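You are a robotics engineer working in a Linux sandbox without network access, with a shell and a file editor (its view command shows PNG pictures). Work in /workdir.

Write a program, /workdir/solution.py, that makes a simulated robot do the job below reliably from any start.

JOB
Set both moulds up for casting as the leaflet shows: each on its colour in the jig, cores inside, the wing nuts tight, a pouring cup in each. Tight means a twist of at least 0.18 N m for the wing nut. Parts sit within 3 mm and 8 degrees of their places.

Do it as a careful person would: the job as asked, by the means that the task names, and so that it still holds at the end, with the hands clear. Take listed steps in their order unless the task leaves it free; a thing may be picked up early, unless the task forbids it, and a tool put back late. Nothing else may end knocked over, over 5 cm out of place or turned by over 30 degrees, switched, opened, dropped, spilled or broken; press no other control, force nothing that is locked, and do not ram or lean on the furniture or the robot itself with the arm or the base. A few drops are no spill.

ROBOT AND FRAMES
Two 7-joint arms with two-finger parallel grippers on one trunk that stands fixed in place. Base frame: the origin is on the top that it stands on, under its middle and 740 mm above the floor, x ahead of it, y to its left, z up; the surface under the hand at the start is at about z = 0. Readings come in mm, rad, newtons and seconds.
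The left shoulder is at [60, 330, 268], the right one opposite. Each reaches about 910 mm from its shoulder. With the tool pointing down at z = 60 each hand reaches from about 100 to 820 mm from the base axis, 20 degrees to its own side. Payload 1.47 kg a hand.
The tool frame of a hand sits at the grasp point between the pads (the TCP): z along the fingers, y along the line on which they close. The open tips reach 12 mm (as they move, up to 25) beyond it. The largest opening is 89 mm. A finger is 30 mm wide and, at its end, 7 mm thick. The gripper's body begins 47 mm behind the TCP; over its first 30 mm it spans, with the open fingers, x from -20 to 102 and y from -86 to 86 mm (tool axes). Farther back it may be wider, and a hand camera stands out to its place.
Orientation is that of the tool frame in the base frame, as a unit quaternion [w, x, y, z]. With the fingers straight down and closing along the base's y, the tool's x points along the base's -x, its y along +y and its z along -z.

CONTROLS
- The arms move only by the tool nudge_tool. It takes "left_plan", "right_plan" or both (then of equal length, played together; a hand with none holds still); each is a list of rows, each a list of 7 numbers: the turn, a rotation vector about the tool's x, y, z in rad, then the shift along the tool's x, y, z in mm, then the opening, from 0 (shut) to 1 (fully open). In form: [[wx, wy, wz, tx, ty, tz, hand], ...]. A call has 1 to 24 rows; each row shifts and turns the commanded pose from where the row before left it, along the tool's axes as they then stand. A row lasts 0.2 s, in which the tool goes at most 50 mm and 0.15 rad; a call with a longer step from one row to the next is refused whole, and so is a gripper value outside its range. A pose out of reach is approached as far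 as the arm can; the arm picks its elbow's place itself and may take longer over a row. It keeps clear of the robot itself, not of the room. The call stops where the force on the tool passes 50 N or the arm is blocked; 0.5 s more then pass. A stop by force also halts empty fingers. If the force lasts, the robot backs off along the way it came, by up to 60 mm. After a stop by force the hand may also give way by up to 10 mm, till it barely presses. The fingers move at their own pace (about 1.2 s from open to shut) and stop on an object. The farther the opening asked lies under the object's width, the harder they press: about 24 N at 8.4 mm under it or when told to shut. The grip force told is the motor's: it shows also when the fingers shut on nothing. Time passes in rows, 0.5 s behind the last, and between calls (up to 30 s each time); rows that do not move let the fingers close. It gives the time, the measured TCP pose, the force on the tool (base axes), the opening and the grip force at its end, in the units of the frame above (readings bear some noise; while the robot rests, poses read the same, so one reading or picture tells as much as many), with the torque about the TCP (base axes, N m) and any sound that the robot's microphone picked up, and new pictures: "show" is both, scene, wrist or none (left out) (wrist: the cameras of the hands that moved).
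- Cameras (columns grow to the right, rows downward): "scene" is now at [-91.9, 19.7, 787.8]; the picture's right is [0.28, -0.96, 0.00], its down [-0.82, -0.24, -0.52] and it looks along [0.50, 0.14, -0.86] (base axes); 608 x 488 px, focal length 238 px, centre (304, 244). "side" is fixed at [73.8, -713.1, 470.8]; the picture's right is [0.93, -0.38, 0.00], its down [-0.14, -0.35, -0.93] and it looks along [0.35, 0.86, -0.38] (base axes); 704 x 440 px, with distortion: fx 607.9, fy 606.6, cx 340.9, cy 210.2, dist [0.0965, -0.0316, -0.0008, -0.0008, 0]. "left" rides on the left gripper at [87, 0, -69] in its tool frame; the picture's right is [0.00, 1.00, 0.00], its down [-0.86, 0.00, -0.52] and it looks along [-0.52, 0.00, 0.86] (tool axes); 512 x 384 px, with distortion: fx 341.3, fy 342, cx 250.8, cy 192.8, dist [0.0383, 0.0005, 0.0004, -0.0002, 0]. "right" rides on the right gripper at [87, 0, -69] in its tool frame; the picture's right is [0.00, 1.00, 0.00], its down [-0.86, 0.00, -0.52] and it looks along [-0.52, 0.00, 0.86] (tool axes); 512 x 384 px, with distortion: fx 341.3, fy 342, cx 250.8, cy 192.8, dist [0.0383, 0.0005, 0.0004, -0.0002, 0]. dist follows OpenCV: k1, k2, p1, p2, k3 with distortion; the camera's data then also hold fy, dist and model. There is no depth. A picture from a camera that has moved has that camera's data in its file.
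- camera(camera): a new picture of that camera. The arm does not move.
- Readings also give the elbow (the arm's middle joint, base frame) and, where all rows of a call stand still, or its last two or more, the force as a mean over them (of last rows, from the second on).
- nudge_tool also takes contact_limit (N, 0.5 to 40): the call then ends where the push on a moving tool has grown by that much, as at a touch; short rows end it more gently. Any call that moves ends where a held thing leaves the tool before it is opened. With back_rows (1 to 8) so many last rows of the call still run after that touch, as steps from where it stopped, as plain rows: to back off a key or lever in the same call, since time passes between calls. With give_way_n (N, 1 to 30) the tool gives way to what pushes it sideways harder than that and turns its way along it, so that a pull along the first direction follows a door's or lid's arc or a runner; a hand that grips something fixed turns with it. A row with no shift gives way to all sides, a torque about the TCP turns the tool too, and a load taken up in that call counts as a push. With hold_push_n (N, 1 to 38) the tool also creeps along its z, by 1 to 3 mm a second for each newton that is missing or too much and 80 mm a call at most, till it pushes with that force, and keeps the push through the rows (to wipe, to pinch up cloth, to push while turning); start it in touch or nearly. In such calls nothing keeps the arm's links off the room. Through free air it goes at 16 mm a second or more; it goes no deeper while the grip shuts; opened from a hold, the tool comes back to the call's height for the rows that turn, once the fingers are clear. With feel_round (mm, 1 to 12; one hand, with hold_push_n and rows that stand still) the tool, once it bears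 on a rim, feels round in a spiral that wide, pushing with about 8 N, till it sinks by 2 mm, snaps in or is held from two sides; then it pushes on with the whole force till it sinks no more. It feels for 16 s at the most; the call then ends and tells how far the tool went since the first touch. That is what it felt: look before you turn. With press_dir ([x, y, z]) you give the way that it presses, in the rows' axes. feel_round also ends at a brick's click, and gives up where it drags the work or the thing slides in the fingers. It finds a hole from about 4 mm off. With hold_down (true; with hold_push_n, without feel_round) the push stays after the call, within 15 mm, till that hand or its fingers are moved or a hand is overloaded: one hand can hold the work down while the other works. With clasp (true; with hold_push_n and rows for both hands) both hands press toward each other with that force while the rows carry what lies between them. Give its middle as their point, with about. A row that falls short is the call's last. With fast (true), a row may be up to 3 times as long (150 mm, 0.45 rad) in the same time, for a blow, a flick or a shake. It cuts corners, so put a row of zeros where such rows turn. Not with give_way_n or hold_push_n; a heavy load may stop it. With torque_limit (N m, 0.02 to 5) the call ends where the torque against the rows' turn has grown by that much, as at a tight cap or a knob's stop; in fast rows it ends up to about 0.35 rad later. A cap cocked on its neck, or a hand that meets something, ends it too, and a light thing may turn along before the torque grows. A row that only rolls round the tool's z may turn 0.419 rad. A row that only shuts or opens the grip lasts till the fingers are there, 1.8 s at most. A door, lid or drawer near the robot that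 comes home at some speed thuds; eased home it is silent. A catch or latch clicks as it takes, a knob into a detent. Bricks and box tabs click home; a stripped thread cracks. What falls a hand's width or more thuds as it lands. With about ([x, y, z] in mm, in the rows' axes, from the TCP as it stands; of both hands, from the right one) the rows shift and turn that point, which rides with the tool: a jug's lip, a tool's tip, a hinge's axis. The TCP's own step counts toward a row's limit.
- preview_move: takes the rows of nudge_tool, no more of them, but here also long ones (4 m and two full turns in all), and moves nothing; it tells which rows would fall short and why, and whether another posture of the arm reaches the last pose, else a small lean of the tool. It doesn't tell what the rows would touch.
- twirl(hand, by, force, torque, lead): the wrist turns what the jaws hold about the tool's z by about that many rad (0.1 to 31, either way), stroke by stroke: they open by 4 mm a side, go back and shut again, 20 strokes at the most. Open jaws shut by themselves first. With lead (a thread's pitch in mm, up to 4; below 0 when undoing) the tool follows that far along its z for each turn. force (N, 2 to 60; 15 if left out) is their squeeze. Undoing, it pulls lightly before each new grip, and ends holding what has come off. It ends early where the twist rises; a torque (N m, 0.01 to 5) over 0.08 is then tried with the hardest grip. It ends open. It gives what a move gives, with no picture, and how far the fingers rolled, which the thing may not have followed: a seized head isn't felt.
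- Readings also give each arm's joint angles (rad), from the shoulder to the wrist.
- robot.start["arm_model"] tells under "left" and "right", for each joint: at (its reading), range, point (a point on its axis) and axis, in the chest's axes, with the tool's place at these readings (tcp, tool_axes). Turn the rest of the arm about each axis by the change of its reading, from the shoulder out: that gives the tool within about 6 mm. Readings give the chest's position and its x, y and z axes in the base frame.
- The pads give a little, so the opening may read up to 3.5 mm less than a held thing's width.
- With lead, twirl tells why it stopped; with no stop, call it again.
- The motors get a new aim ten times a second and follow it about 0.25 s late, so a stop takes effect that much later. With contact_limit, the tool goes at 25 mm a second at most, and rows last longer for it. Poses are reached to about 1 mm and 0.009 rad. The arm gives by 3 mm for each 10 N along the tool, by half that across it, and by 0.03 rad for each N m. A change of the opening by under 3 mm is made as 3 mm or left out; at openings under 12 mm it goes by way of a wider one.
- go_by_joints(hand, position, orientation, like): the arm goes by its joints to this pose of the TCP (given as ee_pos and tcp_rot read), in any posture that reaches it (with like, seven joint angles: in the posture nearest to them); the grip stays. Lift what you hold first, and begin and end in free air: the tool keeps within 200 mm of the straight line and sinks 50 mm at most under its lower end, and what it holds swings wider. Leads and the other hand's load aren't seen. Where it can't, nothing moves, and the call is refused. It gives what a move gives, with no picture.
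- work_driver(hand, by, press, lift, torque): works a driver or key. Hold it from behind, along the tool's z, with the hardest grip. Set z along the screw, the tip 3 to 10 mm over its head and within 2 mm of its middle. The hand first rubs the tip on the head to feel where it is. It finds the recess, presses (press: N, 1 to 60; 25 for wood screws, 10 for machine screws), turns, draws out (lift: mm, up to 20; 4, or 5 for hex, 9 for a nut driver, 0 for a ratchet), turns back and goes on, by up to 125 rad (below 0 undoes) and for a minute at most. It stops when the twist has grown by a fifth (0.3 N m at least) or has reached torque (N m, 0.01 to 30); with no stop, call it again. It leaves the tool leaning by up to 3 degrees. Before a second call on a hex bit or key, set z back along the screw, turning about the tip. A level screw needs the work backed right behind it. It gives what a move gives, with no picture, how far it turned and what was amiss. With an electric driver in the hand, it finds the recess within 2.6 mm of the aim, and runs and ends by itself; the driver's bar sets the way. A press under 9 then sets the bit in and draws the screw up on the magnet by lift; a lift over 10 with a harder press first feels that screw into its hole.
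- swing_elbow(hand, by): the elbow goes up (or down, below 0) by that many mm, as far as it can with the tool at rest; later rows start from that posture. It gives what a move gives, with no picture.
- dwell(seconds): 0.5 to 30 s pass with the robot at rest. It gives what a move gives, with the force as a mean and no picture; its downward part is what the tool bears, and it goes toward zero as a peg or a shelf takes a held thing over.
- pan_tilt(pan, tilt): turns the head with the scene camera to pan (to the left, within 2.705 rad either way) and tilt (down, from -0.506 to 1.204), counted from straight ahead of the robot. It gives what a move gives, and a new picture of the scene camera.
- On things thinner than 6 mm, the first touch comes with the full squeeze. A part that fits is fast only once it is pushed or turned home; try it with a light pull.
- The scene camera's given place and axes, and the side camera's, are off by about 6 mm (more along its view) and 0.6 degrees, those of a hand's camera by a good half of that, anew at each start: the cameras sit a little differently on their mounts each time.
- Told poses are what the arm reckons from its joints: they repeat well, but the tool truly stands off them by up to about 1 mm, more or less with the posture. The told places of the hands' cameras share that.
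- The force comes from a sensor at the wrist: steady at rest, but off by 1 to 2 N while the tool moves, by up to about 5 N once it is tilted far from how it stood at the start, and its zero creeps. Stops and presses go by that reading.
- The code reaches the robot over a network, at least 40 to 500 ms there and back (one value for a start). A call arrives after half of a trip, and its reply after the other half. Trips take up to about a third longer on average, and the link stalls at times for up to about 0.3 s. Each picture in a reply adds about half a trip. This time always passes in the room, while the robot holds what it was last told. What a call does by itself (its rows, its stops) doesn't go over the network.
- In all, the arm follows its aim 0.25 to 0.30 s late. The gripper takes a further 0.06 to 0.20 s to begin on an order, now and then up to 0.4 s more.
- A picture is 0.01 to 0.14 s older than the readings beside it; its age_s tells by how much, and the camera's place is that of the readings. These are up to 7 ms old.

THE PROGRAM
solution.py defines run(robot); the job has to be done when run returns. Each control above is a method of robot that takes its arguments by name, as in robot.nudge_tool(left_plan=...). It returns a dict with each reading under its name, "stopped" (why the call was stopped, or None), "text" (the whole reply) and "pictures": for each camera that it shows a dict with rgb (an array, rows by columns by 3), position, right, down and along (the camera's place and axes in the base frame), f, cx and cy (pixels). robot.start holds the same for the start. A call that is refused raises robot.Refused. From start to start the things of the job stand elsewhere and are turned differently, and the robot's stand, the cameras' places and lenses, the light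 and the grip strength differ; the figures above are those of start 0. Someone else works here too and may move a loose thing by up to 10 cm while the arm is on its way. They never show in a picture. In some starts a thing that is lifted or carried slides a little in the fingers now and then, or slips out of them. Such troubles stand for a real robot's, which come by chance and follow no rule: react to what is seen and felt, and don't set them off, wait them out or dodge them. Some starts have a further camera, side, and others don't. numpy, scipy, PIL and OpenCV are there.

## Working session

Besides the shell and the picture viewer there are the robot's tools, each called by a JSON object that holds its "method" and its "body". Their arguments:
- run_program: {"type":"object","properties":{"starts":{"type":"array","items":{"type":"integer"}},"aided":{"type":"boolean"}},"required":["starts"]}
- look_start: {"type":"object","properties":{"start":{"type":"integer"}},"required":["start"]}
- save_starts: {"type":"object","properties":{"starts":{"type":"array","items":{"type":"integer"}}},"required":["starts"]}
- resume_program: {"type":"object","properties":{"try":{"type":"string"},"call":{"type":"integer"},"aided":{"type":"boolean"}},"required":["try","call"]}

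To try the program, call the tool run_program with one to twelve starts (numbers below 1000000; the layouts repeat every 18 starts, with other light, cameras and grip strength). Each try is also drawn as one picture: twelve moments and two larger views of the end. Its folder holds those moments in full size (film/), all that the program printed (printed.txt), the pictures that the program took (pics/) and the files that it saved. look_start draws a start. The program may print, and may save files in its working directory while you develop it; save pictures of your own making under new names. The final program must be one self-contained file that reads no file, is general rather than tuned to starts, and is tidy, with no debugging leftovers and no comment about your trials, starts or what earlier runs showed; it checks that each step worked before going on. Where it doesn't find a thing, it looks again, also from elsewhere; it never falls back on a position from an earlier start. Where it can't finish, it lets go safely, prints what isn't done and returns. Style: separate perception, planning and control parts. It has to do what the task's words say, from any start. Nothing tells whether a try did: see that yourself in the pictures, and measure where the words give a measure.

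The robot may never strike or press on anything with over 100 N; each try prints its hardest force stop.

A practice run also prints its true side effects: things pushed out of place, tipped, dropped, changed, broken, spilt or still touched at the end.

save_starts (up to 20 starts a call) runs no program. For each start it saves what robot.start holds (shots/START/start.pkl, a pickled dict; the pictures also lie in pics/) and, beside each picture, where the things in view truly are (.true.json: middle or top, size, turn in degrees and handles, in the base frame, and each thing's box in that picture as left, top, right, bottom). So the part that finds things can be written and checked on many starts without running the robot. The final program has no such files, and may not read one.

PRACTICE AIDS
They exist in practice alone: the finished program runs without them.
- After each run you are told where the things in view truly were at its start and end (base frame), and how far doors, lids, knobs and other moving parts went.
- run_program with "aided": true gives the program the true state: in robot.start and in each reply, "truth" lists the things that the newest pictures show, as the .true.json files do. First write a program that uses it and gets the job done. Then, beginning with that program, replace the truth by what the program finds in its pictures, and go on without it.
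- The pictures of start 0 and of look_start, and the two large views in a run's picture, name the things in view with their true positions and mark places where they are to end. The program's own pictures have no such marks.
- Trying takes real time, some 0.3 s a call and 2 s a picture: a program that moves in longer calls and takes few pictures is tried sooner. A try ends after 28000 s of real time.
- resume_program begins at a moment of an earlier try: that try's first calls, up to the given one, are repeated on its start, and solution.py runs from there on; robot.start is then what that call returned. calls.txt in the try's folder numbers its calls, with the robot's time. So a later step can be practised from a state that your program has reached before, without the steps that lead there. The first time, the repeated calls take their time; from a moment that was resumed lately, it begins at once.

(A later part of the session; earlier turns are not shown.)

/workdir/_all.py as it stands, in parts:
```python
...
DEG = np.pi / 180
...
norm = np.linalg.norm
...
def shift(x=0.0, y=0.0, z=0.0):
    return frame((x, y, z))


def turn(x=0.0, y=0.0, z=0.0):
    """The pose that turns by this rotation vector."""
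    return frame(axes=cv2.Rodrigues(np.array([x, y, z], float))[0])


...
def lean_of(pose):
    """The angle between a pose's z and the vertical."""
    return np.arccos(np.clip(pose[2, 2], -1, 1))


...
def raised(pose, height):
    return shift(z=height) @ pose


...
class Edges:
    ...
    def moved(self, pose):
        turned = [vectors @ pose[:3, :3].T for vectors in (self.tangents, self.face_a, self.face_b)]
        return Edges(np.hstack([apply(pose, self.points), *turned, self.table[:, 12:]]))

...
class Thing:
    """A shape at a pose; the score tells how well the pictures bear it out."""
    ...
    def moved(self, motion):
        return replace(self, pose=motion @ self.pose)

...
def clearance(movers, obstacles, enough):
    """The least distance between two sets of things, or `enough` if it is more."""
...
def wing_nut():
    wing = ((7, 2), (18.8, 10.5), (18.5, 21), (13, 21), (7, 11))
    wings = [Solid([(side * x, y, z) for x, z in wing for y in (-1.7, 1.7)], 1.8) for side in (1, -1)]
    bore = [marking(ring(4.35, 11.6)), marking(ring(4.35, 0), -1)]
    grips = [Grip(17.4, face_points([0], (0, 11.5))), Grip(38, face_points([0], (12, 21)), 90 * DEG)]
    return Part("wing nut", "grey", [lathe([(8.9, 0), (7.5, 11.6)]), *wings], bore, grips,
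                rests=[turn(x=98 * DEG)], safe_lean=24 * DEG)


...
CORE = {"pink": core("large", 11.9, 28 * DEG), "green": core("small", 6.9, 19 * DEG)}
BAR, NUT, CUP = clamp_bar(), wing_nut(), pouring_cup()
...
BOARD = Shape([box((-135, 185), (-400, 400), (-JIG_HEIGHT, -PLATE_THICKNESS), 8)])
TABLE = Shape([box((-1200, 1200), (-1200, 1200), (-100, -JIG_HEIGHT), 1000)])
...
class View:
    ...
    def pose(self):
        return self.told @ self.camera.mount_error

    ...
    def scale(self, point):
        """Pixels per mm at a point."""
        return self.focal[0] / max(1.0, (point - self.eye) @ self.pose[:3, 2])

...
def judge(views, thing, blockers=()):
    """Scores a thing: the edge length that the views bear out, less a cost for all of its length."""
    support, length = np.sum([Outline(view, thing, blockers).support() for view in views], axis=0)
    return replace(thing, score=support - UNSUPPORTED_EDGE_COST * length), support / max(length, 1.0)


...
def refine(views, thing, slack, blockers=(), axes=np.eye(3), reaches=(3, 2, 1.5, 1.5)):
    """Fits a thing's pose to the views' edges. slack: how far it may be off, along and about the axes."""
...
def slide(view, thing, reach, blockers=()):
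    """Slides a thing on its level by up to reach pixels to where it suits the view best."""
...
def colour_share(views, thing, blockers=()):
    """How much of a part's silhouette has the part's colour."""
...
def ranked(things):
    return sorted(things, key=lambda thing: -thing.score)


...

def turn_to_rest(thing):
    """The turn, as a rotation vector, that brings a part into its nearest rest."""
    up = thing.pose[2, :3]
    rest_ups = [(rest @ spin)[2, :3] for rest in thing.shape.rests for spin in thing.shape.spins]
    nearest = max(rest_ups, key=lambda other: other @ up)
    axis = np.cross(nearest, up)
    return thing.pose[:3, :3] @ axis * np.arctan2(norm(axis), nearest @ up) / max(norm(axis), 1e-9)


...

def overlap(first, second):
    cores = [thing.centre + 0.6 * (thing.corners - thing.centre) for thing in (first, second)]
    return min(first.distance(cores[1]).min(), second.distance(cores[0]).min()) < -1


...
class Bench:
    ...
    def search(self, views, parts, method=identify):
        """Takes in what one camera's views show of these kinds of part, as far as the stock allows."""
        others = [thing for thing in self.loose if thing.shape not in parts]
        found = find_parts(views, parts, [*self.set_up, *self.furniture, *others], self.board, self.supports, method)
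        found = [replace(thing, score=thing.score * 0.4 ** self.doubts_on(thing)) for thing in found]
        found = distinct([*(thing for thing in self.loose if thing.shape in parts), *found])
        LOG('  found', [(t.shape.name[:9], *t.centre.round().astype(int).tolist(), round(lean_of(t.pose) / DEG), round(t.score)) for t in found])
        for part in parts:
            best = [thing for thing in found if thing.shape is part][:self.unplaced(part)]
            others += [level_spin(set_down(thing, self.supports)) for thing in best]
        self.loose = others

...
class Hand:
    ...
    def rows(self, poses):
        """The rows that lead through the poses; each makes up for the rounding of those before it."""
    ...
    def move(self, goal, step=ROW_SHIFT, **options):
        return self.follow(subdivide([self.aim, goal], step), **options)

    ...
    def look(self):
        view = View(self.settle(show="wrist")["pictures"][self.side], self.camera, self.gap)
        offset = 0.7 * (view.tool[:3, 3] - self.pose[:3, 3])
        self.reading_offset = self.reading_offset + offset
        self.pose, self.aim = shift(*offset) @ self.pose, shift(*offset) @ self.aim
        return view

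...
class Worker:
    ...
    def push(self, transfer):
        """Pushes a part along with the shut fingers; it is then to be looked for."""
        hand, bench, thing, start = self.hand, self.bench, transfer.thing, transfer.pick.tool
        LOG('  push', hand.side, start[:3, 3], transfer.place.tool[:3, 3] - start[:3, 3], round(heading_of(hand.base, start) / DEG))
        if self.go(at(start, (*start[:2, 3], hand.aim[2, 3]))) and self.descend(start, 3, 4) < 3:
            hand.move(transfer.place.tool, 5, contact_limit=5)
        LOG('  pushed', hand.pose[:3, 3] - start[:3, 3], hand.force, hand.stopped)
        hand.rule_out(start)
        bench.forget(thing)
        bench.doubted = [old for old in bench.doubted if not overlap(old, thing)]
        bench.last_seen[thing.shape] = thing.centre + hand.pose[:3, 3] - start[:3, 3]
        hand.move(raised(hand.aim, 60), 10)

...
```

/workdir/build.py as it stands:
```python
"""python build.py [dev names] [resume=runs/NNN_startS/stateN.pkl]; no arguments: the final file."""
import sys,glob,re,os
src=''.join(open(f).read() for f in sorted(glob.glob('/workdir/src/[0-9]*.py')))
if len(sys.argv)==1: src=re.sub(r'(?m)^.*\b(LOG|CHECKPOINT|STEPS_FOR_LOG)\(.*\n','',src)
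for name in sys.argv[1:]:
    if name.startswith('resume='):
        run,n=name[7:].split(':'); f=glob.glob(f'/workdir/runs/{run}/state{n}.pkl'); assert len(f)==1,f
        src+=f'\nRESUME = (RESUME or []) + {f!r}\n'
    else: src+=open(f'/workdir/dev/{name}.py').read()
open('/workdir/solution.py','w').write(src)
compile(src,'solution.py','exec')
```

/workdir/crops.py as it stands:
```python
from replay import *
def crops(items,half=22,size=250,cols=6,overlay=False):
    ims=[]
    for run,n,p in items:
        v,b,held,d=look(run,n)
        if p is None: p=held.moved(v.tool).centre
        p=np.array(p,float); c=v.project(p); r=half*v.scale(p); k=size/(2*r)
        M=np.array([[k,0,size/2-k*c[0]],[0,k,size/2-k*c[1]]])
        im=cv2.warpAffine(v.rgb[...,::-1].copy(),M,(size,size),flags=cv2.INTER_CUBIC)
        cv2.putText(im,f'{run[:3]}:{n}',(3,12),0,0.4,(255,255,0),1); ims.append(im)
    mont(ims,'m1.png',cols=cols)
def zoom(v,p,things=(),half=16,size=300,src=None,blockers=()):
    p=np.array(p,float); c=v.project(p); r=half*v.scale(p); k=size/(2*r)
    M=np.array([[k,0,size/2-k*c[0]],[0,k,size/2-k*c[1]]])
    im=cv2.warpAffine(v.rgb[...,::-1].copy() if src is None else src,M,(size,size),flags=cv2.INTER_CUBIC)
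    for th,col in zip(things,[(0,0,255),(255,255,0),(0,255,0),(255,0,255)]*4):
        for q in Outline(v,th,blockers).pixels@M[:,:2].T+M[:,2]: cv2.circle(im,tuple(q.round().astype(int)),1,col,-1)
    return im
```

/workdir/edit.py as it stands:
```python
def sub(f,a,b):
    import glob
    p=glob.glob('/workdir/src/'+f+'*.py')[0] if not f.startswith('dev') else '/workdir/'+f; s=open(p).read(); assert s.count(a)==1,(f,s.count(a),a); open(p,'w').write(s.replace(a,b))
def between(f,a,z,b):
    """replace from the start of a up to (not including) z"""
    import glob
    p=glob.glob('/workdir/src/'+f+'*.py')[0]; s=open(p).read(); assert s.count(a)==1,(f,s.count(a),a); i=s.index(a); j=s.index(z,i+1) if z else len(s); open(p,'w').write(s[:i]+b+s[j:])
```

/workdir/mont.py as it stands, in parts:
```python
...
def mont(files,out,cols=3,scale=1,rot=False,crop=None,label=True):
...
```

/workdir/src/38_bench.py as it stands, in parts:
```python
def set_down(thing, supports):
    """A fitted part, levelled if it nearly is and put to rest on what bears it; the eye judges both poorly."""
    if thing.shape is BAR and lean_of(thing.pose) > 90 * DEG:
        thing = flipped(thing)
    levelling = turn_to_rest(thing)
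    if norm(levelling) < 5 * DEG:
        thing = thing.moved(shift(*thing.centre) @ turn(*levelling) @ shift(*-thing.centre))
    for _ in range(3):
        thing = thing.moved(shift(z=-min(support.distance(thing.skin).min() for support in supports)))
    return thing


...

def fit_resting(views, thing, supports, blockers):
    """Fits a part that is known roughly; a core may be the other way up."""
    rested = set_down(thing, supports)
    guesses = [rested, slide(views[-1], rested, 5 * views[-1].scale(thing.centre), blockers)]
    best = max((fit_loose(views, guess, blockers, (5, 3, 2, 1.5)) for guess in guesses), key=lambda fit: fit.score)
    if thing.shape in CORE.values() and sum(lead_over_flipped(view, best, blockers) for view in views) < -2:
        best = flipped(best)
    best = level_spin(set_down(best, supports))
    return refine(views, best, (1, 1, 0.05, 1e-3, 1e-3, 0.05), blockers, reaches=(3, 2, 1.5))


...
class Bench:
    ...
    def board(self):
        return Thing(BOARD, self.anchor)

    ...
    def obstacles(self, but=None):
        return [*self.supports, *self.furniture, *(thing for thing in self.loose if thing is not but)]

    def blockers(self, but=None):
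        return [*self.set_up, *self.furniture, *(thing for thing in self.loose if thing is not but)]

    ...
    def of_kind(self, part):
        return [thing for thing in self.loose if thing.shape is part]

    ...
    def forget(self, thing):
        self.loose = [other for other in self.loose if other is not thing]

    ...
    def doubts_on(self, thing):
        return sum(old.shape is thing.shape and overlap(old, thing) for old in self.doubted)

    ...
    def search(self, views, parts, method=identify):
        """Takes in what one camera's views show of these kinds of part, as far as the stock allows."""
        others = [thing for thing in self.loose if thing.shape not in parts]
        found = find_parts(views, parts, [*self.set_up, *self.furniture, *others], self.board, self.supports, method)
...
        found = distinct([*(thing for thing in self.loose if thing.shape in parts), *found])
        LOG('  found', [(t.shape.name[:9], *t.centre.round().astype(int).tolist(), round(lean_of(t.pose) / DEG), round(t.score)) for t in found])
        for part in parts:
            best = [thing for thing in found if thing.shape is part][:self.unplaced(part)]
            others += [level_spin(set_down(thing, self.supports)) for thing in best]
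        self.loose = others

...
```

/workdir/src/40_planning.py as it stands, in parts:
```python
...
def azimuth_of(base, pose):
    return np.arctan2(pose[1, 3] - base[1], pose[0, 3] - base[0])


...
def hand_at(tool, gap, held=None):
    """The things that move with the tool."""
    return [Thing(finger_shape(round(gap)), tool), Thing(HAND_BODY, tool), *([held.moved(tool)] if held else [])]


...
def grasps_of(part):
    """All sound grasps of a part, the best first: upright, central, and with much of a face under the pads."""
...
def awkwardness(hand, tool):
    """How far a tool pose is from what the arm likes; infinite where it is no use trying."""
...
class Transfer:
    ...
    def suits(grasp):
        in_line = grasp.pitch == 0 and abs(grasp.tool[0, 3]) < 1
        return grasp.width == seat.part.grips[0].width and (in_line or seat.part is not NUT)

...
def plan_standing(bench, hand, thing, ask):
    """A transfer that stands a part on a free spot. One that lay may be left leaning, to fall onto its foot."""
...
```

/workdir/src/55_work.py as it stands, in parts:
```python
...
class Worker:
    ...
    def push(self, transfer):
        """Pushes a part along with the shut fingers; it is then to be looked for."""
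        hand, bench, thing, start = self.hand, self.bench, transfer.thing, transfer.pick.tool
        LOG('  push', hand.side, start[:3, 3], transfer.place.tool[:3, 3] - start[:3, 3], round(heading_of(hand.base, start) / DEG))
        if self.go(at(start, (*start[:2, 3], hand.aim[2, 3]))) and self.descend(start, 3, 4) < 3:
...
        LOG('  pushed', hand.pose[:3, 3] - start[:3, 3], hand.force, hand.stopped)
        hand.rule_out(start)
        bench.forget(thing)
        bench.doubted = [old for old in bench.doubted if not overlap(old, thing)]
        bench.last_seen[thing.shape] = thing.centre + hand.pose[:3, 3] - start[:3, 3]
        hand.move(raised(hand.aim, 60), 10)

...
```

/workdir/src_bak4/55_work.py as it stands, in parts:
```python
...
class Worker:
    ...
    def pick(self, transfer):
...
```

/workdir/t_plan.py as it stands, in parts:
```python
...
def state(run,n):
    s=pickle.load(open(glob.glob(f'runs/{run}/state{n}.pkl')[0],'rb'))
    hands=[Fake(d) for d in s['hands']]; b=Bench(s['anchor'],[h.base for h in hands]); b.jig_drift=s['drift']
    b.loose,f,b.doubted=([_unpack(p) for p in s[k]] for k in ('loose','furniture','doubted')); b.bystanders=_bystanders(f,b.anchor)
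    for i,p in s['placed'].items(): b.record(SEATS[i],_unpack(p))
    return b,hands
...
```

{"method": "resume_program", "body": {"try": "031_start45", "call": 741}}

```text
start 45: the program ran to its end; ended at 1456 s after 79 calls; force stops 0; side effects: none; picture: runs/036_start45/film.png
truly, at the start (base frame, mm): lower green mould half middle [222.0, -23.0, 22.0], turned -9.0 degrees; upper green mould half middle [210.0, 308.0, 19.0], turned -37.0 degrees; small brass core middle [350.0, 168.0, 19.0], turned -123.0 degrees; small brass core middle [449.0, 288.0, 19.0], turned 34.0 degrees; lower pink mould half middle [285.0, -155.0, 22.0], turned -90.0 degrees; upper pink mould half middle [285.0, -245.0, 19.0], turned -90.0 degrees; large brass core middle [377.0, -224.0, 19.0], turned 125.0 degrees; clamp bar middle [489.0, 74.0, 14.0], turned 89.0 degrees; pouring cup middle [456.0, 372.0, 30.0], turned -177.0 degrees; pouring cup middle [390.0, -147.0, 30.0], turned -41.0 degrees; wing nut middle [285.0, 365.0, 20.0], turned -90.0 degrees; wing nut middle [456.0, -314.0, 20.0], turned 179.0 degrees; casting jig middle [320.0, 20.0, 44.0], turned -90.0 degrees; black project board middle [345.0, 20.0, 11.0], turned -90.0 degrees; casting leaflet middle [630.0, 20.0, 133.0], turned -90.0 degrees
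truly, at the end (base frame, mm): lower green mould half middle [320.0, 56.0, 36.0], turned -90.0 degrees; upper green mould half middle [320.0, 56.0, 53.0], turned -90.0 degrees; small brass core middle [302.0, 56.0, 45.0], turned -20.0 degrees; small brass core middle [339.0, 56.0, 45.0], turned 18.0 degrees; lower pink mould half middle [320.0, -16.0, 36.0], turned -90.0 degrees; upper pink mould half middle [320.0, -16.0, 53.0], turned -90.0 degrees; large brass core middle [320.0, -16.0, 45.0], turned 116.0 degrees; clamp bar middle [320.0, 20.0, 68.0], turned 90.0 degrees; pouring cup middle [320.0, -16.0, 78.0], turned -156.0 degrees; pouring cup middle [320.0, 55.0, 78.0], turned 15.0 degrees; wing nut middle [320.0, 110.0, 84.0], turned 88.0 degrees; wing nut middle [320.0, -70.0, 84.0], turned -14.0 degrees; blue t-shirt middle [497.0, 573.0, 44.0], its own corners (two of the hem, then the upper outer ends) [[489.0, 667.0, 3.0], [515.0, 563.0, 2.0], [369.0, 654.0, 12.0], [557.0, 642.0, 1.0]], the middle of its top edge [466.0, 463.0, 5.0], 12% lying open
```

{"method": "resume_program", "body": {"try": "031_start49", "call": 361}}

```text
start 49: the program ran to its end; ended at 1313 s after 322 calls; force stops 0; side effects: none; picture: runs/037_start49/film.png
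truly, at the start (base frame, mm): lower green mould half middle [279.0, 319.0, 22.0], turned 94.0 degrees; upper green mould half middle [285.0, 385.0, 19.0], turned -90.0 degrees; small brass core middle [430.0, 230.0, 19.0], turned -72.0 degrees; small brass core middle [356.0, 311.0, 19.0], turned -137.0 degrees; lower pink mould half middle [269.0, -35.0, 22.0], turned -100.0 degrees; upper pink mould half middle [285.0, -145.0, 19.0], turned -90.0 degrees; large brass core middle [279.0, -276.0, 19.0], turned -92.0 degrees; clamp bar middle [482.0, 99.0, 14.0], turned -87.0 degrees; pouring cup middle [458.0, 434.0, 30.0], turned -96.0 degrees; pouring cup middle [485.0, -81.0, 30.0], turned -114.0 degrees; wing nut middle [233.0, 475.0, 20.0], turned 47.0 degrees; wing nut middle [390.0, -238.0, 20.0], turned -102.0 degrees; casting leaflet middle [630.0, 120.0, 133.0], turned -90.0 degrees; black project board middle [345.0, 120.0, 11.0], turned -90.0 degrees; casting jig middle [320.0, 120.0, 44.0], turned -90.0 degrees
truly, at the end (base frame, mm): lower green mould half middle [321.0, 156.0, 36.0], turned 90.0 degrees; upper green mould half middle [321.0, 155.0, 53.0], turned -90.0 degrees; small brass core middle [340.0, 155.0, 45.0], turned -92.0 degrees; small brass core middle [302.0, 155.0, 45.0], turned 177.0 degrees; lower pink mould half middle [320.0, 84.0, 36.0], turned -90.0 degrees; upper pink mould half middle [320.0, 84.0, 53.0], turned -90.0 degrees; large brass core middle [321.0, 84.0, 45.0], turned -24.0 degrees; clamp bar middle [320.0, 120.0, 68.0], turned -91.0 degrees; pouring cup middle [320.0, 84.0, 78.0], turned -133.0 degrees; pouring cup middle [320.0, 156.0, 78.0], turned -85.0 degrees; wing nut middle [320.0, 30.0, 84.0],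 turned 76.0 degrees; wing nut middle [321.0, 210.0, 84.0], turned 97.0 degrees; blue t-shirt middle [498.0, 673.0, 44.0], its own corners (two of the hem, then the upper outer ends) [[490.0, 767.0, 3.0], [516.0, 663.0, 2.0], [369.0, 754.0, 12.0], [557.0, 742.0, 1.0]], the middle of its top edge [466.0, 563.0, 5.0], 12% lying open
```

```bash
cd /workdir; for r in 036 037; do ./lg $r 130 | grep -v 'jig \[\|seated\|stroke\|twist\|held\|confirm' | head -32; done
```

```text
== 036_start45
@741 t=1278 SEAT pouring cup
  found [('pouring c', 362, 105, 34, 69, 207), ('pouring c', 403, -277, 29, 178, 43), ('pouring c', 362, 85, 50, 77, 19), ('pourin
  push left [388.86  75.1   48.94] [-34.62  60.84   0.07] 247
  pushed [-34.71  60.87   0.16] [ 0.4 -0.6  0. ] None
@772 t=1360 SEAT pouring cup
  found [('pouring c', 395, 103, 21, 69, 448), ('pouring c', 570, 225, -10, 78, 75), ('pouring c', 410, 327, 14, 48, 33), ('pourin
  pick left [412.89  82.11  42.44] pitch 30 w 32 open 50 41.0 head 165 173 cost 3.0 1.7 0.3
  gripped 29.2 err [ 0.21 -0.05 -0.68] [ 0.7 -0.4  0.6]
  insert off [ 0.13 -0.83] height -0.49 [-0.1 -0.6  4.5] False
@812 t=1447 SEAT review
== 037_start49
@361 t=624 SEAT clamp bar
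  found [('clamp bar', 404, 115, 13, 0, 1244)]
  push left [404.72 229.    35.88] [  0.14 -35.    -0.07] 197
  pushed [  0.41 -21.03   0.19] [-0.1 -0.2 -0.2] stopped in row 6 (left hand): the force on the tool changed by as much as was ask
@397 t=721 SEAT clamp bar
  found [('clamp bar', 403, 91, 13, 5, 1181)]
  push left [404.81 205.48  35.97] [   0.54 -137.34   -0.26] 200
  pushed [ 0.55 -5.1   0.29] [ 0.   0.2 -0.4] stopped in row 3 (left hand): the force on the tool changed by as much as was asked;
@416 t=782 SEAT clamp bar
  found [('clamp bar', 404, 84, 13, 3, 1309)]
  push left [404.88 205.71  36.22] [   0.54 -137.34   -0.26] 110
  pushed [   0.53 -137.41    0.28] [-0.1  0.  -0.4] None
@436 t=851 SEAT clamp bar
  found [('clamp bar', 405, -51, 12, 4, 1289)]
  pick left [405.8  -51.07  33.81] pitch 0 w 46 open 64 55.0 head 139 130 cost 0.6 0.8 0.9
  gripped 45.9 err [ 0.03 -0.32 -0.11] [-0.3  0.  -0.1]
  insert off [ 0.25 -0.05] height -0.35 [-1.8  1.7  5.8] False
@469 t=932 SEAT review
@471 t=934 SEAT wing nut
  pick left [ 387.12 -239.1    36.25] pitch 0 w 17.4 open 35.4 26.4 head 138 175 cost 0.0 3.8 0.0
  gripped 16.7 err [-0.1   0.55  0.48] [-0.2 -0.2 -0.3]
  insert off [-0.06 -0.04] height 0.26 [-0.1  0.3 -0.2] True
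  started -0.5 [-4.1  0.2  4.4] 0.03 None
@548 t=1082 SEAT wing nut
  pick left [233.2  475.01  36.23] pitch 0 w 17.4 open 35.4 26.4 head 187 169 cost 0.0 0.7 0.0
  gripped 16.7 err [0.18 0.06 0.38] [-0.2  0.2 -0.3]
  insert off [ 0.41 -0.3 ] height -0.13 [-2.6  1.6  5.4] False
  started 1.3741365544642719 [-0.5  3.2  6.3] 0.03 None
@623 t=1226 SEAT review
@623 t=1226 SEAT pouring cup
  pick left [483.43 -81.53  59.21] pitch 0 w 32 open 50 41.0 head 166 184 cost 0.0 1.6 0.0
```

```bash
cd /workdir; cat > /tmp/e5.py <<'EOF'
from edit import *
sub('55','hand.move(transfer.place.tool, 5, contact_limit=5)','hand.move(transfer.place.tool, 5, contact_limit=7)')
sub('38','''        found = [replace(thing, score=thing.score * 0.4 ** self.doubts_on(thing)) for thing in found]
''','''        afloat = [norm(set_down(thing, self.supports).centre - thing.centre) > 7 for thing in found]
        found = [replace(thing, score=thing.score * 0.4 ** (self.doubts_on(thing) + is_afloat))
                 for thing, is_afloat in zip(found, afloat)]
''')
EOF
PYTHONPATH=. python /tmp/e5.py; python build.py log short
```

```text
(no output)
```

{"method": "run_program", "body": {"starts": [54,58,62,66,71]}}

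```text
start 54: the program ran to its end; ended at 995 s after 513 calls; force stops 0; side effects: none; picture: runs/038_start54/film.png
truly, at the start (base frame, mm): lower green mould half middle [256.0, 334.0, 22.0], turned -48.0 degrees; upper green mould half middle [204.0, 444.0, 19.0], turned 134.0 degrees; small brass core middle [415.0, 330.0, 19.0], turned -169.0 degrees; small brass core middle [488.0, 400.0, 19.0], turned -24.0 degrees; lower pink mould half middle [264.0, -68.0, 22.0], turned -82.0 degrees; upper pink mould half middle [285.0, -145.0, 19.0], turned -90.0 degrees; large brass core middle [473.0, -65.0, 19.0], turned -32.0 degrees; clamp bar middle [481.0, 84.0, 14.0], turned 85.0 degrees; pouring cup middle [393.0, 459.0, 30.0], turned -25.0 degrees; pouring cup middle [472.0, -231.0, 30.0], turned 106.0 degrees; wing nut middle [285.0, 465.0, 20.0], turned -90.0 degrees; wing nut middle [395.0, -108.0, 20.0], turned 66.0 degrees; casting jig middle [320.0, 120.0, 44.0], turned -90.0 degrees; black project board middle [345.0, 120.0, 11.0], turned -90.0 degrees; casting leaflet middle [630.0, 120.0, 133.0], turned -90.0 degrees
truly, at the end (base frame, mm): lower green mould half middle [321.0, 155.0, 36.0], turned -90.0 degrees; upper green mould half middle [321.0, 155.0, 53.0], turned 89.0 degrees; small brass core middle [340.0, 155.0, 45.0], turned 164.0 degrees; small brass core middle [303.0, 155.0, 45.0], turned -39.0 degrees; lower pink mould half middle [320.0, 83.0, 36.0], turned -90.0 degrees; upper pink mould half middle [320.0, 83.0, 53.0], turned -90.0 degrees; large brass core middle [321.0, 83.0, 45.0], turned -36.0 degrees; clamp bar middle [321.0, 119.0, 68.0], turned 90.0 degrees; pouring cup middle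 [322.0, 155.0, 78.0], turned -72.0 degrees; pouring cup middle [320.0, 83.0, 78.0], turned 165.0 degrees; wing nut middle [321.0, 210.0, 84.0], turned 99.0 degrees; wing nut middle [320.0, 30.0, 84.0], turned -107.0 degrees; blue t-shirt middle [497.0, 673.0, 44.0], its own corners (two of the hem, then the upper outer ends) [[489.0, 767.0, 3.0], [515.0, 663.0, 2.0], [368.0, 754.0, 12.0], [557.0, 742.0, 1.0]], the middle of its top edge [465.0, 563.0, 5.0], 12% lying open

start 58: the program ran to its end; ended at 1169 s after 660 calls; force stops 0; side effects: none; picture: runs/038_start58/film.png
truly, at the start (base frame, mm): lower green mould half middle [233.0, 186.0, 22.0], turned -11.0 degrees; upper green mould half middle [191.0, 295.0, 19.0], turned -84.0 degrees; small brass core middle [427.0, -67.0, 19.0], turned 167.0 degrees; lower pink mould half middle [254.0, -134.0, 22.0], turned -70.0 degrees; upper pink mould half middle [285.0, -245.0, 19.0], turned -90.0 degrees; large brass core middle [434.0, -236.0, 19.0], turned 105.0 degrees; clamp bar middle [477.0, 83.0, 14.0], turned -85.0 degrees; pouring cup middle [397.0, 348.0, 30.0], turned 83.0 degrees; pouring cup middle [383.0, -309.0, 30.0], turned 170.0 degrees; wing nut middle [193.0, 370.0, 20.0], turned 5.0 degrees; wing nut middle [284.0, -355.0, 20.0], turned -73.0 degrees; casting leaflet middle [625.0, 34.0, 133.0], turned -91.0 degrees; casting jig middle [320.0, 20.0, 44.0], turned -90.0 degrees; black project board middle [345.0, 20.0, 11.0], turned -90.0 degrees
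truly, at the end (base frame, mm): lower green mould half middle [321.0, 56.0, 36.0], turned 90.0 degrees; upper green mould half middle [320.0, 56.0, 53.0], turned -90.0 degrees; small brass core middle [301.0, 56.0, 45.0], turned -74.0 degrees; lower pink mould half middle [321.0, -15.0, 36.0], turned -90.0 degrees; upper pink mould half middle [321.0, -15.0, 53.0], turned -90.0 degrees; large brass core middle [320.0, -16.0, 45.0], turned 117.0 degrees; clamp bar middle [321.0, 20.0, 68.0], turned -90.0 degrees; pouring cup middle [397.0, 348.0, 30.0], turned 83.0 degrees; pouring cup middle [383.0, -309.0, 30.0], turned 170.0 degrees; wing nut middle [386.0, 219.0, 16.0], turned 69.0 degrees; wing nut middle [321.0, 110.0, 84.0], turned -175.0 degrees; blue t-shirt middle [497.0, 573.0, 44.0], its own corners (two of the hem, then the upper outer ends) [[489.0, 667.0, 3.0], [515.0, 563.0, 2.0], [369.0, 654.0, 12.0], [557.0, 642.0, 1.0]], the middle of its top edge [466.0, 463.0, 5.0], 12% lying open
Setback: the small brass core isn't where it was.
Setback: the upper pink mould half slipped out of the fingers.
Setback: the wing nut has to be taken in another way.
Setback: the wing nut slipped out of the fingers.
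Setback: the wing nut has to be taken in another way.
Setback: the wing nut has to be taken in another way.
Setback: the wing nut has to be taken in another way.
Stopped: one step keeps going wrong.
Not done: the wing nut isn't in its place.
Not done: the pouring cup isn't in its place.
Not done: the pouring cup isn't in its place.

start 62: the program ran to its end; ended at 989 s after 525 calls; force stops 0; side effects: none; picture: runs/038_start62/film.png
truly, at the start (base frame, mm): lower green mould half middle [199.0, 39.0, 22.0], turned 65.0 degrees; upper green mould half middle [229.0, 392.0, 19.0], turned -109.0 degrees; small brass core middle [494.0, 332.0, 19.0], turned -108.0 degrees; small brass core middle [389.0, 269.0, 19.0], turned -65.0 degrees; lower pink mould half middle [285.0, -55.0, 22.0], turned -90.0 degrees; upper pink mould half middle [285.0, -145.0, 19.0], turned -90.0 degrees; large brass core middle [358.0, -217.0, 19.0], turned -162.0 degrees; clamp bar middle [445.0, 120.0, 14.0], turned -90.0 degrees; pouring cup middle [352.0, 516.0, 30.0], turned -159.0 degrees; pouring cup middle [504.0, -189.0, 30.0], turned -28.0 degrees; wing nut middle [285.0, 465.0, 20.0], turned -90.0 degrees; wing nut middle [478.0, -100.0, 20.0], turned 111.0 degrees; casting leaflet middle [630.0, 120.0, 133.0], turned -90.0 degrees; casting jig middle [320.0, 120.0, 44.0], turned -90.0 degrees; black project board middle [345.0, 120.0, 11.0], turned -90.0 degrees
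truly, at the end (base frame, mm): lower green mould half middle [321.0, 156.0, 36.0], turned 90.0 degrees; upper green mould half middle [321.0, 156.0, 53.0], turned -90.0 degrees; small brass core middle [302.0, 156.0, 45.0], turned -93.0 degrees; small brass core middle [339.0, 155.0, 45.0], turned -91.0 degrees; lower pink mould half middle [320.0, 84.0, 36.0], turned -90.0 degrees; upper pink mould half middle [321.0, 84.0, 53.0], turned -90.0 degrees; large brass core middle [320.0, 84.0, 45.0], turned -104.0 degrees; clamp bar middle [320.0, 119.0, 68.0], turned -90.0 degrees; pouring cup middle [320.0, 156.0, 78.0], turned 147.0 degrees; pouring cup middle [320.0, 83.0, 78.0], turned 48.0 degrees; wing nut middle [320.0, 210.0, 84.0], turned 102.0 degrees; wing nut middle [320.0, 30.0, 84.0], turned -105.0 degrees; blue t-shirt middle [497.0, 673.0, 44.0], its own corners (two of the hem, then the upper outer ends) [[489.0, 767.0, 3.0], [515.0, 663.0, 2.0], [368.0, 754.0, 12.0], [557.0, 742.0, 1.0]], the middle of its top edge [465.0, 563.0, 5.0], 12% lying open

start 66: the program ran to its end; ended at 1123 s after 566 calls; force stops 0; side effects: none; picture: runs/038_start66/film.png
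truly, at the start (base frame, mm): lower green mould half middle [183.0, 465.0, 21.0], turned 90.0 degrees; upper green mould half middle [285.0, 485.0, 19.0], turned -90.0 degrees; small brass core middle [500.0, 308.0, 19.0], turned 8.0 degrees; small brass core middle [489.0, 414.0, 19.0], turned -8.0 degrees; lower pink mould half middle [245.0, 9.0, 22.0], turned -93.0 degrees; upper pink mould half middle [266.0, -80.0, 19.0], turned 69.0 degrees; large brass core middle [326.0, -165.0, 19.0], turned -13.0 degrees; clamp bar middle [445.0, 220.0, 14.0], turned -90.0 degrees; pouring cup middle [464.0, 554.0, 30.0], turned 156.0 degrees; pouring cup middle [447.0, -107.0, 30.0], turned -49.0 degrees; wing nut middle [199.0, 547.0, 20.0], turned -71.0 degrees; wing nut middle [386.0, 56.0, 20.0], turned 104.0 degrees; casting leaflet middle [627.0, 230.0, 133.0], turned -89.0 degrees; black project board middle [345.0, 220.0, 11.0], turned -90.0 degrees; casting jig middle [320.0, 220.0, 44.0], turned -90.0 degrees; blue t-shirt middle [498.0, 773.0, 44.0], its own corners (two of the hem, then the upper outer ends) [[490.0, 867.0, 3.0], [516.0, 763.0, 2.0], [369.0, 854.0, 12.0], [557.0, 842.0, 1.0]], the middle of its top edge [466.0, 663.0, 5.0], 12% lying open
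truly, at the end (base frame, mm): lower green mould half middle [321.0, 256.0, 36.0], turned 90.0 degrees; upper green mould half middle [321.0, 256.0, 53.0], turned -90.0 degrees; small brass core middle [340.0, 256.0, 45.0], turned -70.0 degrees; small brass core middle [302.0, 256.0, 45.0], turned 7.0 degrees; lower pink mould half middle [320.0, 184.0, 36.0], turned -91.0 degrees; upper pink mould half middle [321.0, 185.0, 53.0], turned 89.0 degrees; large brass core middle [321.0, 184.0, 45.0], turned -4.0 degrees; clamp bar middle [321.0, 220.0, 68.0], turned -90.0 degrees; pouring cup middle [320.0, 256.0, 78.0], turned 105.0 degrees; pouring cup middle [321.0, 185.0, 78.0], turned -53.0 degrees; wing nut middle [320.0, 130.0, 84.0], turned -94.0 degrees; wing nut middle [321.0, 310.0, 84.0], turned -64.0 degrees; blue t-shirt middle [498.0, 773.0, 44.0], its own corners (two of the hem, then the upper outer ends) [[490.0, 867.0, 3.0], [516.0, 763.0, 2.0], [369.0, 854.0, 12.0], [557.0, 842.0, 1.0]], the middle of its top edge [466.0, 663.0, 5.0], 12% lying open
Setback: the pouring cup isn't where it was.

start 71: the program ran to its end; ended at 961 s after 557 calls; force stops 0; side effects: none; picture: runs/038_start71/film.png
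truly, at the start (base frame, mm): lower green mould half middle [235.0, 245.0, 22.0], turned -90.0 degrees; upper green mould half middle [235.0, 335.0, 19.0], turned -90.0 degrees; small brass core middle [311.0, 276.0, 19.0], turned -18.0 degrees; small brass core middle [463.0, 176.0, 10.0], turned 173.0 degrees; lower pink mould half middle [212.0, -119.0, 22.0], turned -67.0 degrees; upper pink mould half middle [235.0, -195.0, 19.0], turned -90.0 degrees; large brass core middle [335.0, -292.0, 19.0], turned 65.0 degrees; clamp bar middle [395.0, 70.0, 14.0], turned -90.0 degrees; pouring cup middle [427.0, 444.0, 30.0], turned 16.0 degrees; pouring cup middle [426.0, -255.0, 30.0], turned -50.0 degrees; wing nut middle [182.0, 413.0, 20.0], turned -126.0 degrees; wing nut middle [285.0, -266.0, 20.0], turned 38.0 degrees; casting jig middle [270.0, 70.0, 44.0], turned -90.0 degrees; casting leaflet middle [581.0, 12.0, 133.0], turned -90.0 degrees; black project board middle [295.0, 70.0, 11.0], turned -90.0 degrees
truly, at the end (base frame, mm): lower green mould half middle [271.0, 106.0, 36.0], turned -90.0 degrees; upper green mould half middle [271.0, 106.0, 53.0], turned -90.0 degrees; small brass core middle [290.0, 106.0, 45.0], turned -55.0 degrees; small brass core middle [252.0, 106.0, 45.0], turned -158.0 degrees; lower pink mould half middle [270.0, 34.0, 36.0], turned -90.0 degrees; upper pink mould half middle [270.0, 34.0, 53.0], turned -90.0 degrees; large brass core middle [270.0, 34.0, 45.0], turned 136.0 degrees; clamp bar middle [270.0, 71.0, 68.0], turned -90.0 degrees; pouring cup middle [270.0, 107.0, 78.0], turned -36.0 degrees; pouring cup middle [270.0, 34.0, 78.0], turned 22.0 degrees; wing nut middle [270.0, -19.0, 84.0], turned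 67.0 degrees; wing nut middle [270.0, 161.0, 84.0], turned -170.0 degrees; blue t-shirt middle [447.0, 623.0, 44.0], its own corners (two of the hem, then the upper outer ends) [[439.0, 717.0, 3.0], [465.0, 613.0, 2.0], [319.0, 704.0, 12.0], [507.0, 692.0, 1.0]], the middle of its top edge [415.0, 513.0, 5.0], 12% lying open
```

```bash
cd /workdir; grep -v 'jig \[\|seated\|stroke\|twist' runs/038_start58/log.txt | awk '/SEAT wing nut/{n++} n>=2' | cut -c1-160 | sed 's/^  look/L/' | tr '\n' '~' | sed 's/~L/ L/g' | tr '~' '\n' | head -70; grep -h 'stock' runs/038_start58/log.txt | cut -c1-700
```

```text
@450 t=811 SEAT wing nut
  no reach left [193.61 370.39  36.25] 167 [-0. -0. -1.] 10 row 10: joint 2, 4 at its end (1 is at the shoulder); short  L080
  confirm wing nut [192.69 370.51  19.5 ] moved [-0.92  0.12  0.  ] lean 0 ratio 0.44 col 0.53 50
  no reach right [192.69 370.51  36.25] 105 [-0. -0. -1.] 3 row 3: the arm would meet the other arm; short by 54.0 mm an
SETBACK the wing nut has to be taken in another way
@467 t=832 SEAT wing nut L081
  no reach left [192.69 370.51  36.25] 167 [-0. -0. -1.] 10 row 10: joint 2, 4 at its end (1 is at the shoulder); short 
  no reach left [196.68 370.81  36.25] 168 [-0. -0. -1.] 10 row 10: joint 2, 4 at its end (1 is at the shoulder); short 
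  no reach left [192.69 370.51  44.56] 257 [-0. -0. -1.] 10 row 9: the arm would meet the robot's body; short by 20.0 mm
  no reach left [192.69 370.51  44.56] 77 [-0. -0. -1.] 10 row 9: the arm would meet the robot's body; short by 29.0 mm
  no reach left [192.69 370.51  46.06] 257 [-0. -0. -1.] 9 row 8: the arm would meet the robot's body; short by 20.0 mm
  no reach left [192.09 378.49  44.56] 254 [-0. -0. -1.] 9 row 8: the arm would meet the robot's body; short by 16.0 mm
  no reach left [192.94 367.21  44.28] 259 [-0.01  0.17 -0.98] 10 row 9: the arm would meet the robot's body; short by 29.0 mm
  no reach left [192.44 373.81  44.27] 256 [ 0.01 -0.17 -0.98] 10 row 9: the arm would meet the robot's body; short by 11.0 mm L082
  confirm wing nut [193.96 369.96  19.5 ] moved [ 1.27 -0.55  0.  ] lean 0 ratio 0.47 col 0.56 55 L083
  confirm wing nut [193.97 370.06  19.5 ] moved [ 0.01  0.09 -0.  ] lean 0 ratio 0.41 col 0.52 99
  pick left [198.46 370.51  40.36] pitch -10 w 17.4 open 35.4 26.4 head 170 167 cost 3.0 0.7 0.1
  gripped 15.5 err [ 0.51 -0.11  0.44] [-0.2  0.2 -0.1]
  go fell short left [429.64 217.86  60.35] [372.07 256.16  92.84] stopped in row 9 (left hand): the held thing left the tool; the commanded pose is now the mea
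SETBACK the wing nut slipped out of the fingers
@499 t=867 SEAT wing nut L084 L085 L086
  found [('wing nut', 294, 279, 17, 118, 90), ('wing nut', 402, 323, 16, 67, 15), ('wing nut', 326, 129, 129, 97, 13), ('wing nut', 305, 104, 66, 96, 4), ('wing L087 L088
  confirm wing nut [295.05 279.82  17.49] moved [0.71 0.62 0.92] lean 128 ratio 0.75 col 0.6 108 L089
  confirm wing nut [295.23 279.76  16.98] moved [ 0.19 -0.05 -0.51] lean 124 ratio 0.49 col 0.98 160
  pick left [289.79 270.85  38.13] pitch 83 w 38 open 56 47.0 head 68 180 cost 12.8 2.4 0.1
  gripped 38.0 err [-0.19  0.05  0.17] [-0.5  0.2  0.1] L090
  held [1.26 0.33 1.29] [-1.74  8.92  0.53] ratio 0.67 162 [159, 159, 159, 159, 159]
  put down [426.08 220.03  16.9 ] 98 True
@537 t=964 SEAT wing nut L091
  confirm wing nut [425.39 218.08  16.58] moved [-0.69 -1.95 -0.  ] lean 98 ratio 0.44 col 0.67 54 L092
  confirm wing nut [425.24 218.42  16.56] moved [-0.15  0.34 -0.02] lean 97 ratio 0.55 col 0.8 182
SETBACK the wing nut has to be taken in another way
@549 t=984 SEAT wing nut L093 L094
  confirm wing nut [424.11 218.66  16.88] moved [-1.13  0.24  0.32] lean 111 ratio 0.49 col 0.97 65 L095
  confirm wing nut [424.38 218.29  17.82] moved [ 0.26 -0.37  0.94] lean 112 ratio 0.43 col 0.89 117
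  pick left [422.03 214.95  39.07] pitch 110 w 38 open 56 47.0 head 182 180 cost 15.0 2.9 0.7
  gripped 38.0 err [-0.16  0.17 -0.32] [-0.2  0.1  0.4] L096
  held [-0.22  0.04  4.37] [ 0.57 15.6   1.18] ratio 0.53 63 [107, 108, 106, 44, 43]
  put down [386.2  220.12  16.59] 98 True
@577 t=1028 SEAT wing nut L097
  confirm wing nut [385.74 218.65  16.54] moved [-0.46 -1.47 -0.04] lean 97 ratio 0.45 col 0.79 68 L098
  confirm wing nut [385.78 218.6   16.52] moved [ 0.04 -0.04 -0.01] lean 97 ratio 0.6 col 0.81 228
SETBACK the wing nut has to be taken in another way
@589 t=1047 SEAT wing nut L099 L100
  confirm wing nut [384.65 219.01  16.86] moved [-1.13  0.41  0.34] lean 109 ratio 0.52 col 0.96 66 L101
  confirm wing nut [385.31 218.5   18.7 ] moved [ 0.66 -0.51  1.84] lean 121 ratio 0.43 col 0.84 106
  pick left [389.63 213.74  38.91] pitch 120 w 38 open 56 47.0 head 182 180 cost 15.0 2.4 1.0
  gripped 38.0 err [-0.42 -0.06  0.52] [-0.1 -0.2  0. ] L102
  held [-0.51  0.4   4.62] [ 2.11 18.41  0.64] ratio 0.4 0 [41, 41, 29, 53, 56]
  put down [426.71 219.54  17.06] 98 True
@619 t=1095 SEAT wing nut L103
  confirm wing nut [425.64 217.77  16.57] moved [-1.07 -1.77 -0.01] lean 98 ratio 0.43 col 0.85 52 L104
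  confirm wing nut [425.75 218.22  16.53] moved [ 0.11  0.45 -0.04] lean 97 ratio 0.54 col 0.71 179
SETBACK the wing nut has to be taken in another way
@628 t=1114 SEAT wing nut L105 L106
  confirm wing nut [424.78 218.15  17.29] moved [-0.97 -0.07  0.75] lean 111 ratio 0.5 col 0.97 68 L107
  confirm wing nut [424.65 218.25  17.97] moved [-0.13  0.1   0.69] lean 121 ratio 0.47 col 0.8 117
  pick left [429.66 214.57  38.25] pitch 120 w 38 open 56 47.0 head 183 180 cost 15.0 1.6 1.0
  gripped 38.4 err [0.2  0.17 0.43] [-0.4  0.1  0.2] L108
  held [-0.83  0.45  5.6 ] [ 1.77 22.58  0.41] ratio 0.46 56 [40, 79, 43, 50, 40]
  put down [386.06 220.    16.58] 98 True
@652 t=1158 SEAT wing nut
stock [('lower pin', 254, -134, 21, 747), ('upper pin', 285, -245, 19, 634), ('lower gre', 234, 186, 22, 528), ('upper gre', 191, 295, 19, 361), ('clamp bar', 477, 83, 14, 1533), ('cup stand', 403, -285, 15, 240), ('cup stand', 404, 326, 15, 168), ('large bra', 434, -235, 18, 356), ('small bra', 427, -67, 19, 163), ('small bra', 309, 232, 19, 156), ('pouring c', 382, -308, 29, 249), ('pouring c', 397, 348, 30, 246), ('wing nut', 284, -355, 19, 118), ('wing nut', 194, 370, 20, 28)]
```

```bash
cd /workdir; cat > t_y.py <<'EOF'
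from t_plan import *
for n in (537,549,589):
    b,hands=state('038_start58',n); thing=b.of_kind(NUT)[0]; h=hands[0]
    print(n,thing.centre,thing.pose[2,:3],'top',thing.pose[:3,2],'az',azimuth_of(h.base,thing.pose)/DEG)
    t=plan_standing(b,h,thing,False); print('  ',t and (t.grasp.pitch/DEG,t.cost,t.pick.tool[:3,2],t.place.tool[:3,2]))
    ob=b.obstacles(but=thing); rows=[]
    for g in grasps_of(NUT):
        for s in NUT.spins:
            tool=thing.pose@s@g.tool
            if awkwardness(h,tool)<np.inf and abs(g.pitch)<70*DEG: rows.append((round(g.pitch/DEG),round(min(clearance(hand_at(tool,w),ob,9) for w in (g.width,g.width+7)),1)))
    best={}
    for p,c in rows: best[p]=max(best.get(p,-9),c)
    print('  ',best)
EOF
python t_y.py | sed 's/np.float64//g; s/array//g'; rm -f m1.png; python - <<'EOF'
from crops import *
ims=[]
for n in (88,89,91,92,94,95):
    v,b,held,d=look('038_start58',n); t=b.of_kind(NUT)[0]
    ims.append(zoom(v,t.centre,[t],half=26,size=256))
mont(ims,'m1.png',cols=6)
EOF
```

```text
537 [426.08 220.03  16.58] [ 0.    0.99 -0.14] top [ 0.95 -0.29 -0.14] az -16.71522157660324
   (83.0, (14.421089312609459), ([-0.25,  0.08, -0.97]), ([ 0.43, -0.74, -0.52]))
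   {40: -9, 50: -9, 60: -9, 68: (-4.2)}
549 [425.24 218.42  16.56] [ 0.15  0.98 -0.13] top [ 0.97 -0.22 -0.13] az -17.10148524032688
   None
   {40: -9, 50: -9, 60: -9, 68: (-1.7)}
589 [385.78 218.6   16.52] [ 0.18  0.98 -0.12] top [ 0.95 -0.28 -0.12] az -18.954281452719453
   None
   {40: -9, 50: (-4.9), 60: (-0.9), 68: (0.2)}
```

View /workdir/m1.png

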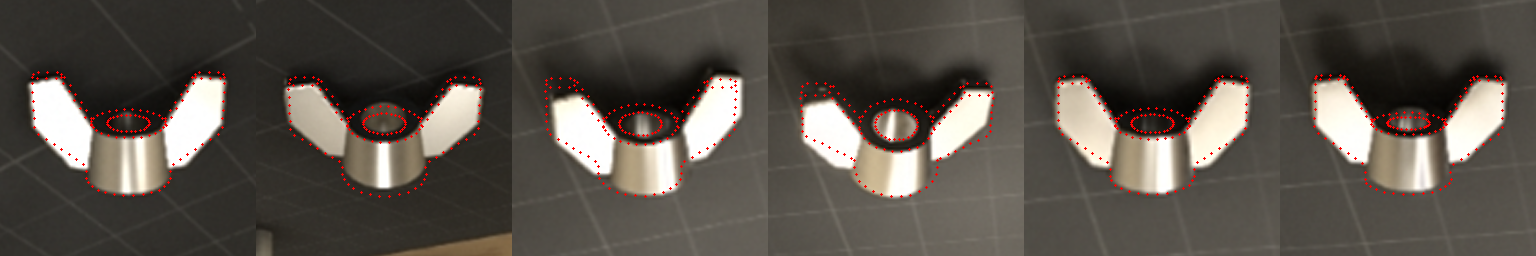

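```bash
cd /workdir; cat > /tmp/e6.py <<'EOF'
from edit import *
sub('20','rests=[turn(x=98 * DEG)], safe_lean=24 * DEG)','rests=[turn(x=97 * DEG), turn(x=122 * DEG)], safe_lean=34 * DEG)')
between('36','def turn_to_rest','def overlap','''def levelled(thing, within):
    """A part as it would lie in each of its rests that is within an angle of its pose, the nearest first."""
    up, turns = thing.pose[2, :3], []
    for rest in thing.shape.rests:
        rest_up = max(((rest @ spin)[2, :3] for spin in thing.shape.spins), key=lambda other: other @ up)
        axis = np.cross(rest_up, up)
        turns.append((np.arctan2(norm(axis), rest_up @ up), thing.pose[:3, :3] @ axis / max(norm(axis), 1e-9)))
    return [thing.moved(shift(*thing.centre) @ turn(*angle * axis) @ shift(*-thing.centre))
            for angle, axis in sorted(turns, key=lambda entry: entry[0]) if angle < within]


def fit_loose(views, guess, blockers, reaches=(3, 2, 1.5)):
    """Fits a loose part; a small one in a rest can only slide and roll. Its score is 0 unless its colour suits."""
    axes, slack = turn(z=np.arctan2(guess.pose[1, 2], guess.pose[0, 2]))[:3, :3], (8, 8, 1, 0.1, 0.1, 0.2)
    if guess.shape.radius < 30 and levelled(guess, DEG):
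        slack = (8, 8, 0.2, 0.005 + 0.1 * np.sin(lean_of(guess.pose)), 0.005, 0.2)
    thing = refine(views, guess, slack, blockers, axes, reaches)
    return thing if colour_share(views, thing, blockers) > 0.25 else replace(thing, score=0)


''')
between('38','    levelling = turn_to_rest','    for _ in range(3):\n        thing = thing.moved','''    thing = next(iter(levelled(thing, (5 if thing.shape.radius > 30 else 16) * DEG)), thing)
''')
between('38','def fit_resting','    if thing.shape in CORE.values() and','''def fit_resting(views, thing, supports, blockers):
    """Fits a part that is known roughly. It may lie in any of the rests near its pose, and a core the other way up."""
    guesses = [set_down(guess, supports) for guess in levelled(thing, 30 * DEG)]
    guesses += [] if levelled(thing, DEG) else [set_down(thing, supports)]
    guesses += [slide(views[-1], guess, 5 * views[-1].scale(thing.centre), blockers) for guess in guesses]
    best = ranked(fit_loose(views, guess, blockers, (5, 3, 2, 1.5)) for guess in guesses)[0]
''')
sub('38','''        return [*self.supports, *self.furniture, *(thing for thing in self.loose if thing is not but)]
''','''        """What the hand has to keep clear of; it may graze the table and the board."""
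        return [Thing(TABLE, raised(self.anchor, -1)), Thing(BOARD, raised(self.anchor, -1)), *self.blockers(but)]
''')
EOF
PYTHONPATH=. python /tmp/e6.py; cat > t_y.py <<'EOF'
from t_plan import *
run='038_start58'; b0,hands=state(run,549)
for ns in ((88,89),(91,92),(94,95),(97,98),(100,101),(106,107)):
    L=[look(run,n) for n in ns]; b=L[0][1]; t=b.of_kind(NUT)[0]; vs=[l[0] for l in L]; bl=b.blockers(but=t)
    for k in (1,2):
        print(ns[:k],[(round(lean_of(f.pose)/DEG),round(np.arcsin(f.pose[2,0])/DEG),round(f.score)) for g in levelled(t,40*DEG) for f in [fit_loose(vs[:k],set_down(g,b.supports),bl,(5,3,2,1.5))]],end=' ')
        t=fit_resting(vs[:k],t,b.supports,bl); print('->',t.centre,round(lean_of(t.pose)/DEG),round(judge(vs[k-1:k],t,bl)[1],2),end=' | ')
    b.forget(b.of_kind(NUT)[0]); p=plan_standing(b,hands[0],t,False); print(p and (round(p.grasp.pitch/DEG),round(p.cost,1),p.pick.tool[2,2].round(2),p.place.tool[2,2].round(2)))
EOF
python t_y.py | sed 's/np.float64//g; s/array//g'
```

```text
(88,) [(122, -1, 69), (97, -3, 37)] -> [295.71 281.12  15.44] 122 0.47 | (88, 89) [(122, -2, 157), (97, -3, 34)] -> [295.87 281.23  15.5 ] 122 0.41 | (-68, (17.3), (-0.59), (-0.83))
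(91,) [(97, 8, 82), (122, 3, 46)] -> [424.84 218.36  15.83] 97 0.44 | (91, 92) [(97, 10, 190), (122, 10, 68)] -> [424.39 218.69  15.84] 97 0.4 | (75, (13.2), (-0.93), (-0.75))
(94,) [(97, 8, 61), (122, 7, 46)] -> [424.89 218.53  15.81] 97 0.47 | (94, 95) [(97, 8, 119), (122, 6, 92)] -> [424.54 218.49  15.82] 97 0.45 | (75, (13.2), (-0.93), (-0.75))
(97,) [(97, 10, 97), (121, 10, -20)] -> [384.9  219.04  15.84] 97 0.41 | (97, 98) [(97, 10, 222), (122, 6, -15)] -> [384.82 219.01  15.9 ] 97 0.34 | (60, (11.6), (-0.8), (-0.73))
(100,) [(97, 7, 53), (121, 9, 39)] -> [385.05 218.78  15.8 ] 97 0.43 | (100, 101) [(97, 11, 130), (122, 6, 101)] -> [385.41 218.88  15.8 ] 97 0.45 | (60, (11.6), (-0.8), (-0.73))
(106,) [(97, 6, 60), (122, 7, 50)] -> [425.16 218.21  15.68] 97 0.46 | (106, 107) [(97, 10, 114), (122, 4, 98)] -> [425.04 218.46  15.69] 97 0.44 | (75, (13.2), (-0.93), (-0.75))
```

```bash
cd /workdir; python build.py log short resume=038_start58:537 resume=038_start58:499
```

```text
(no output)
```

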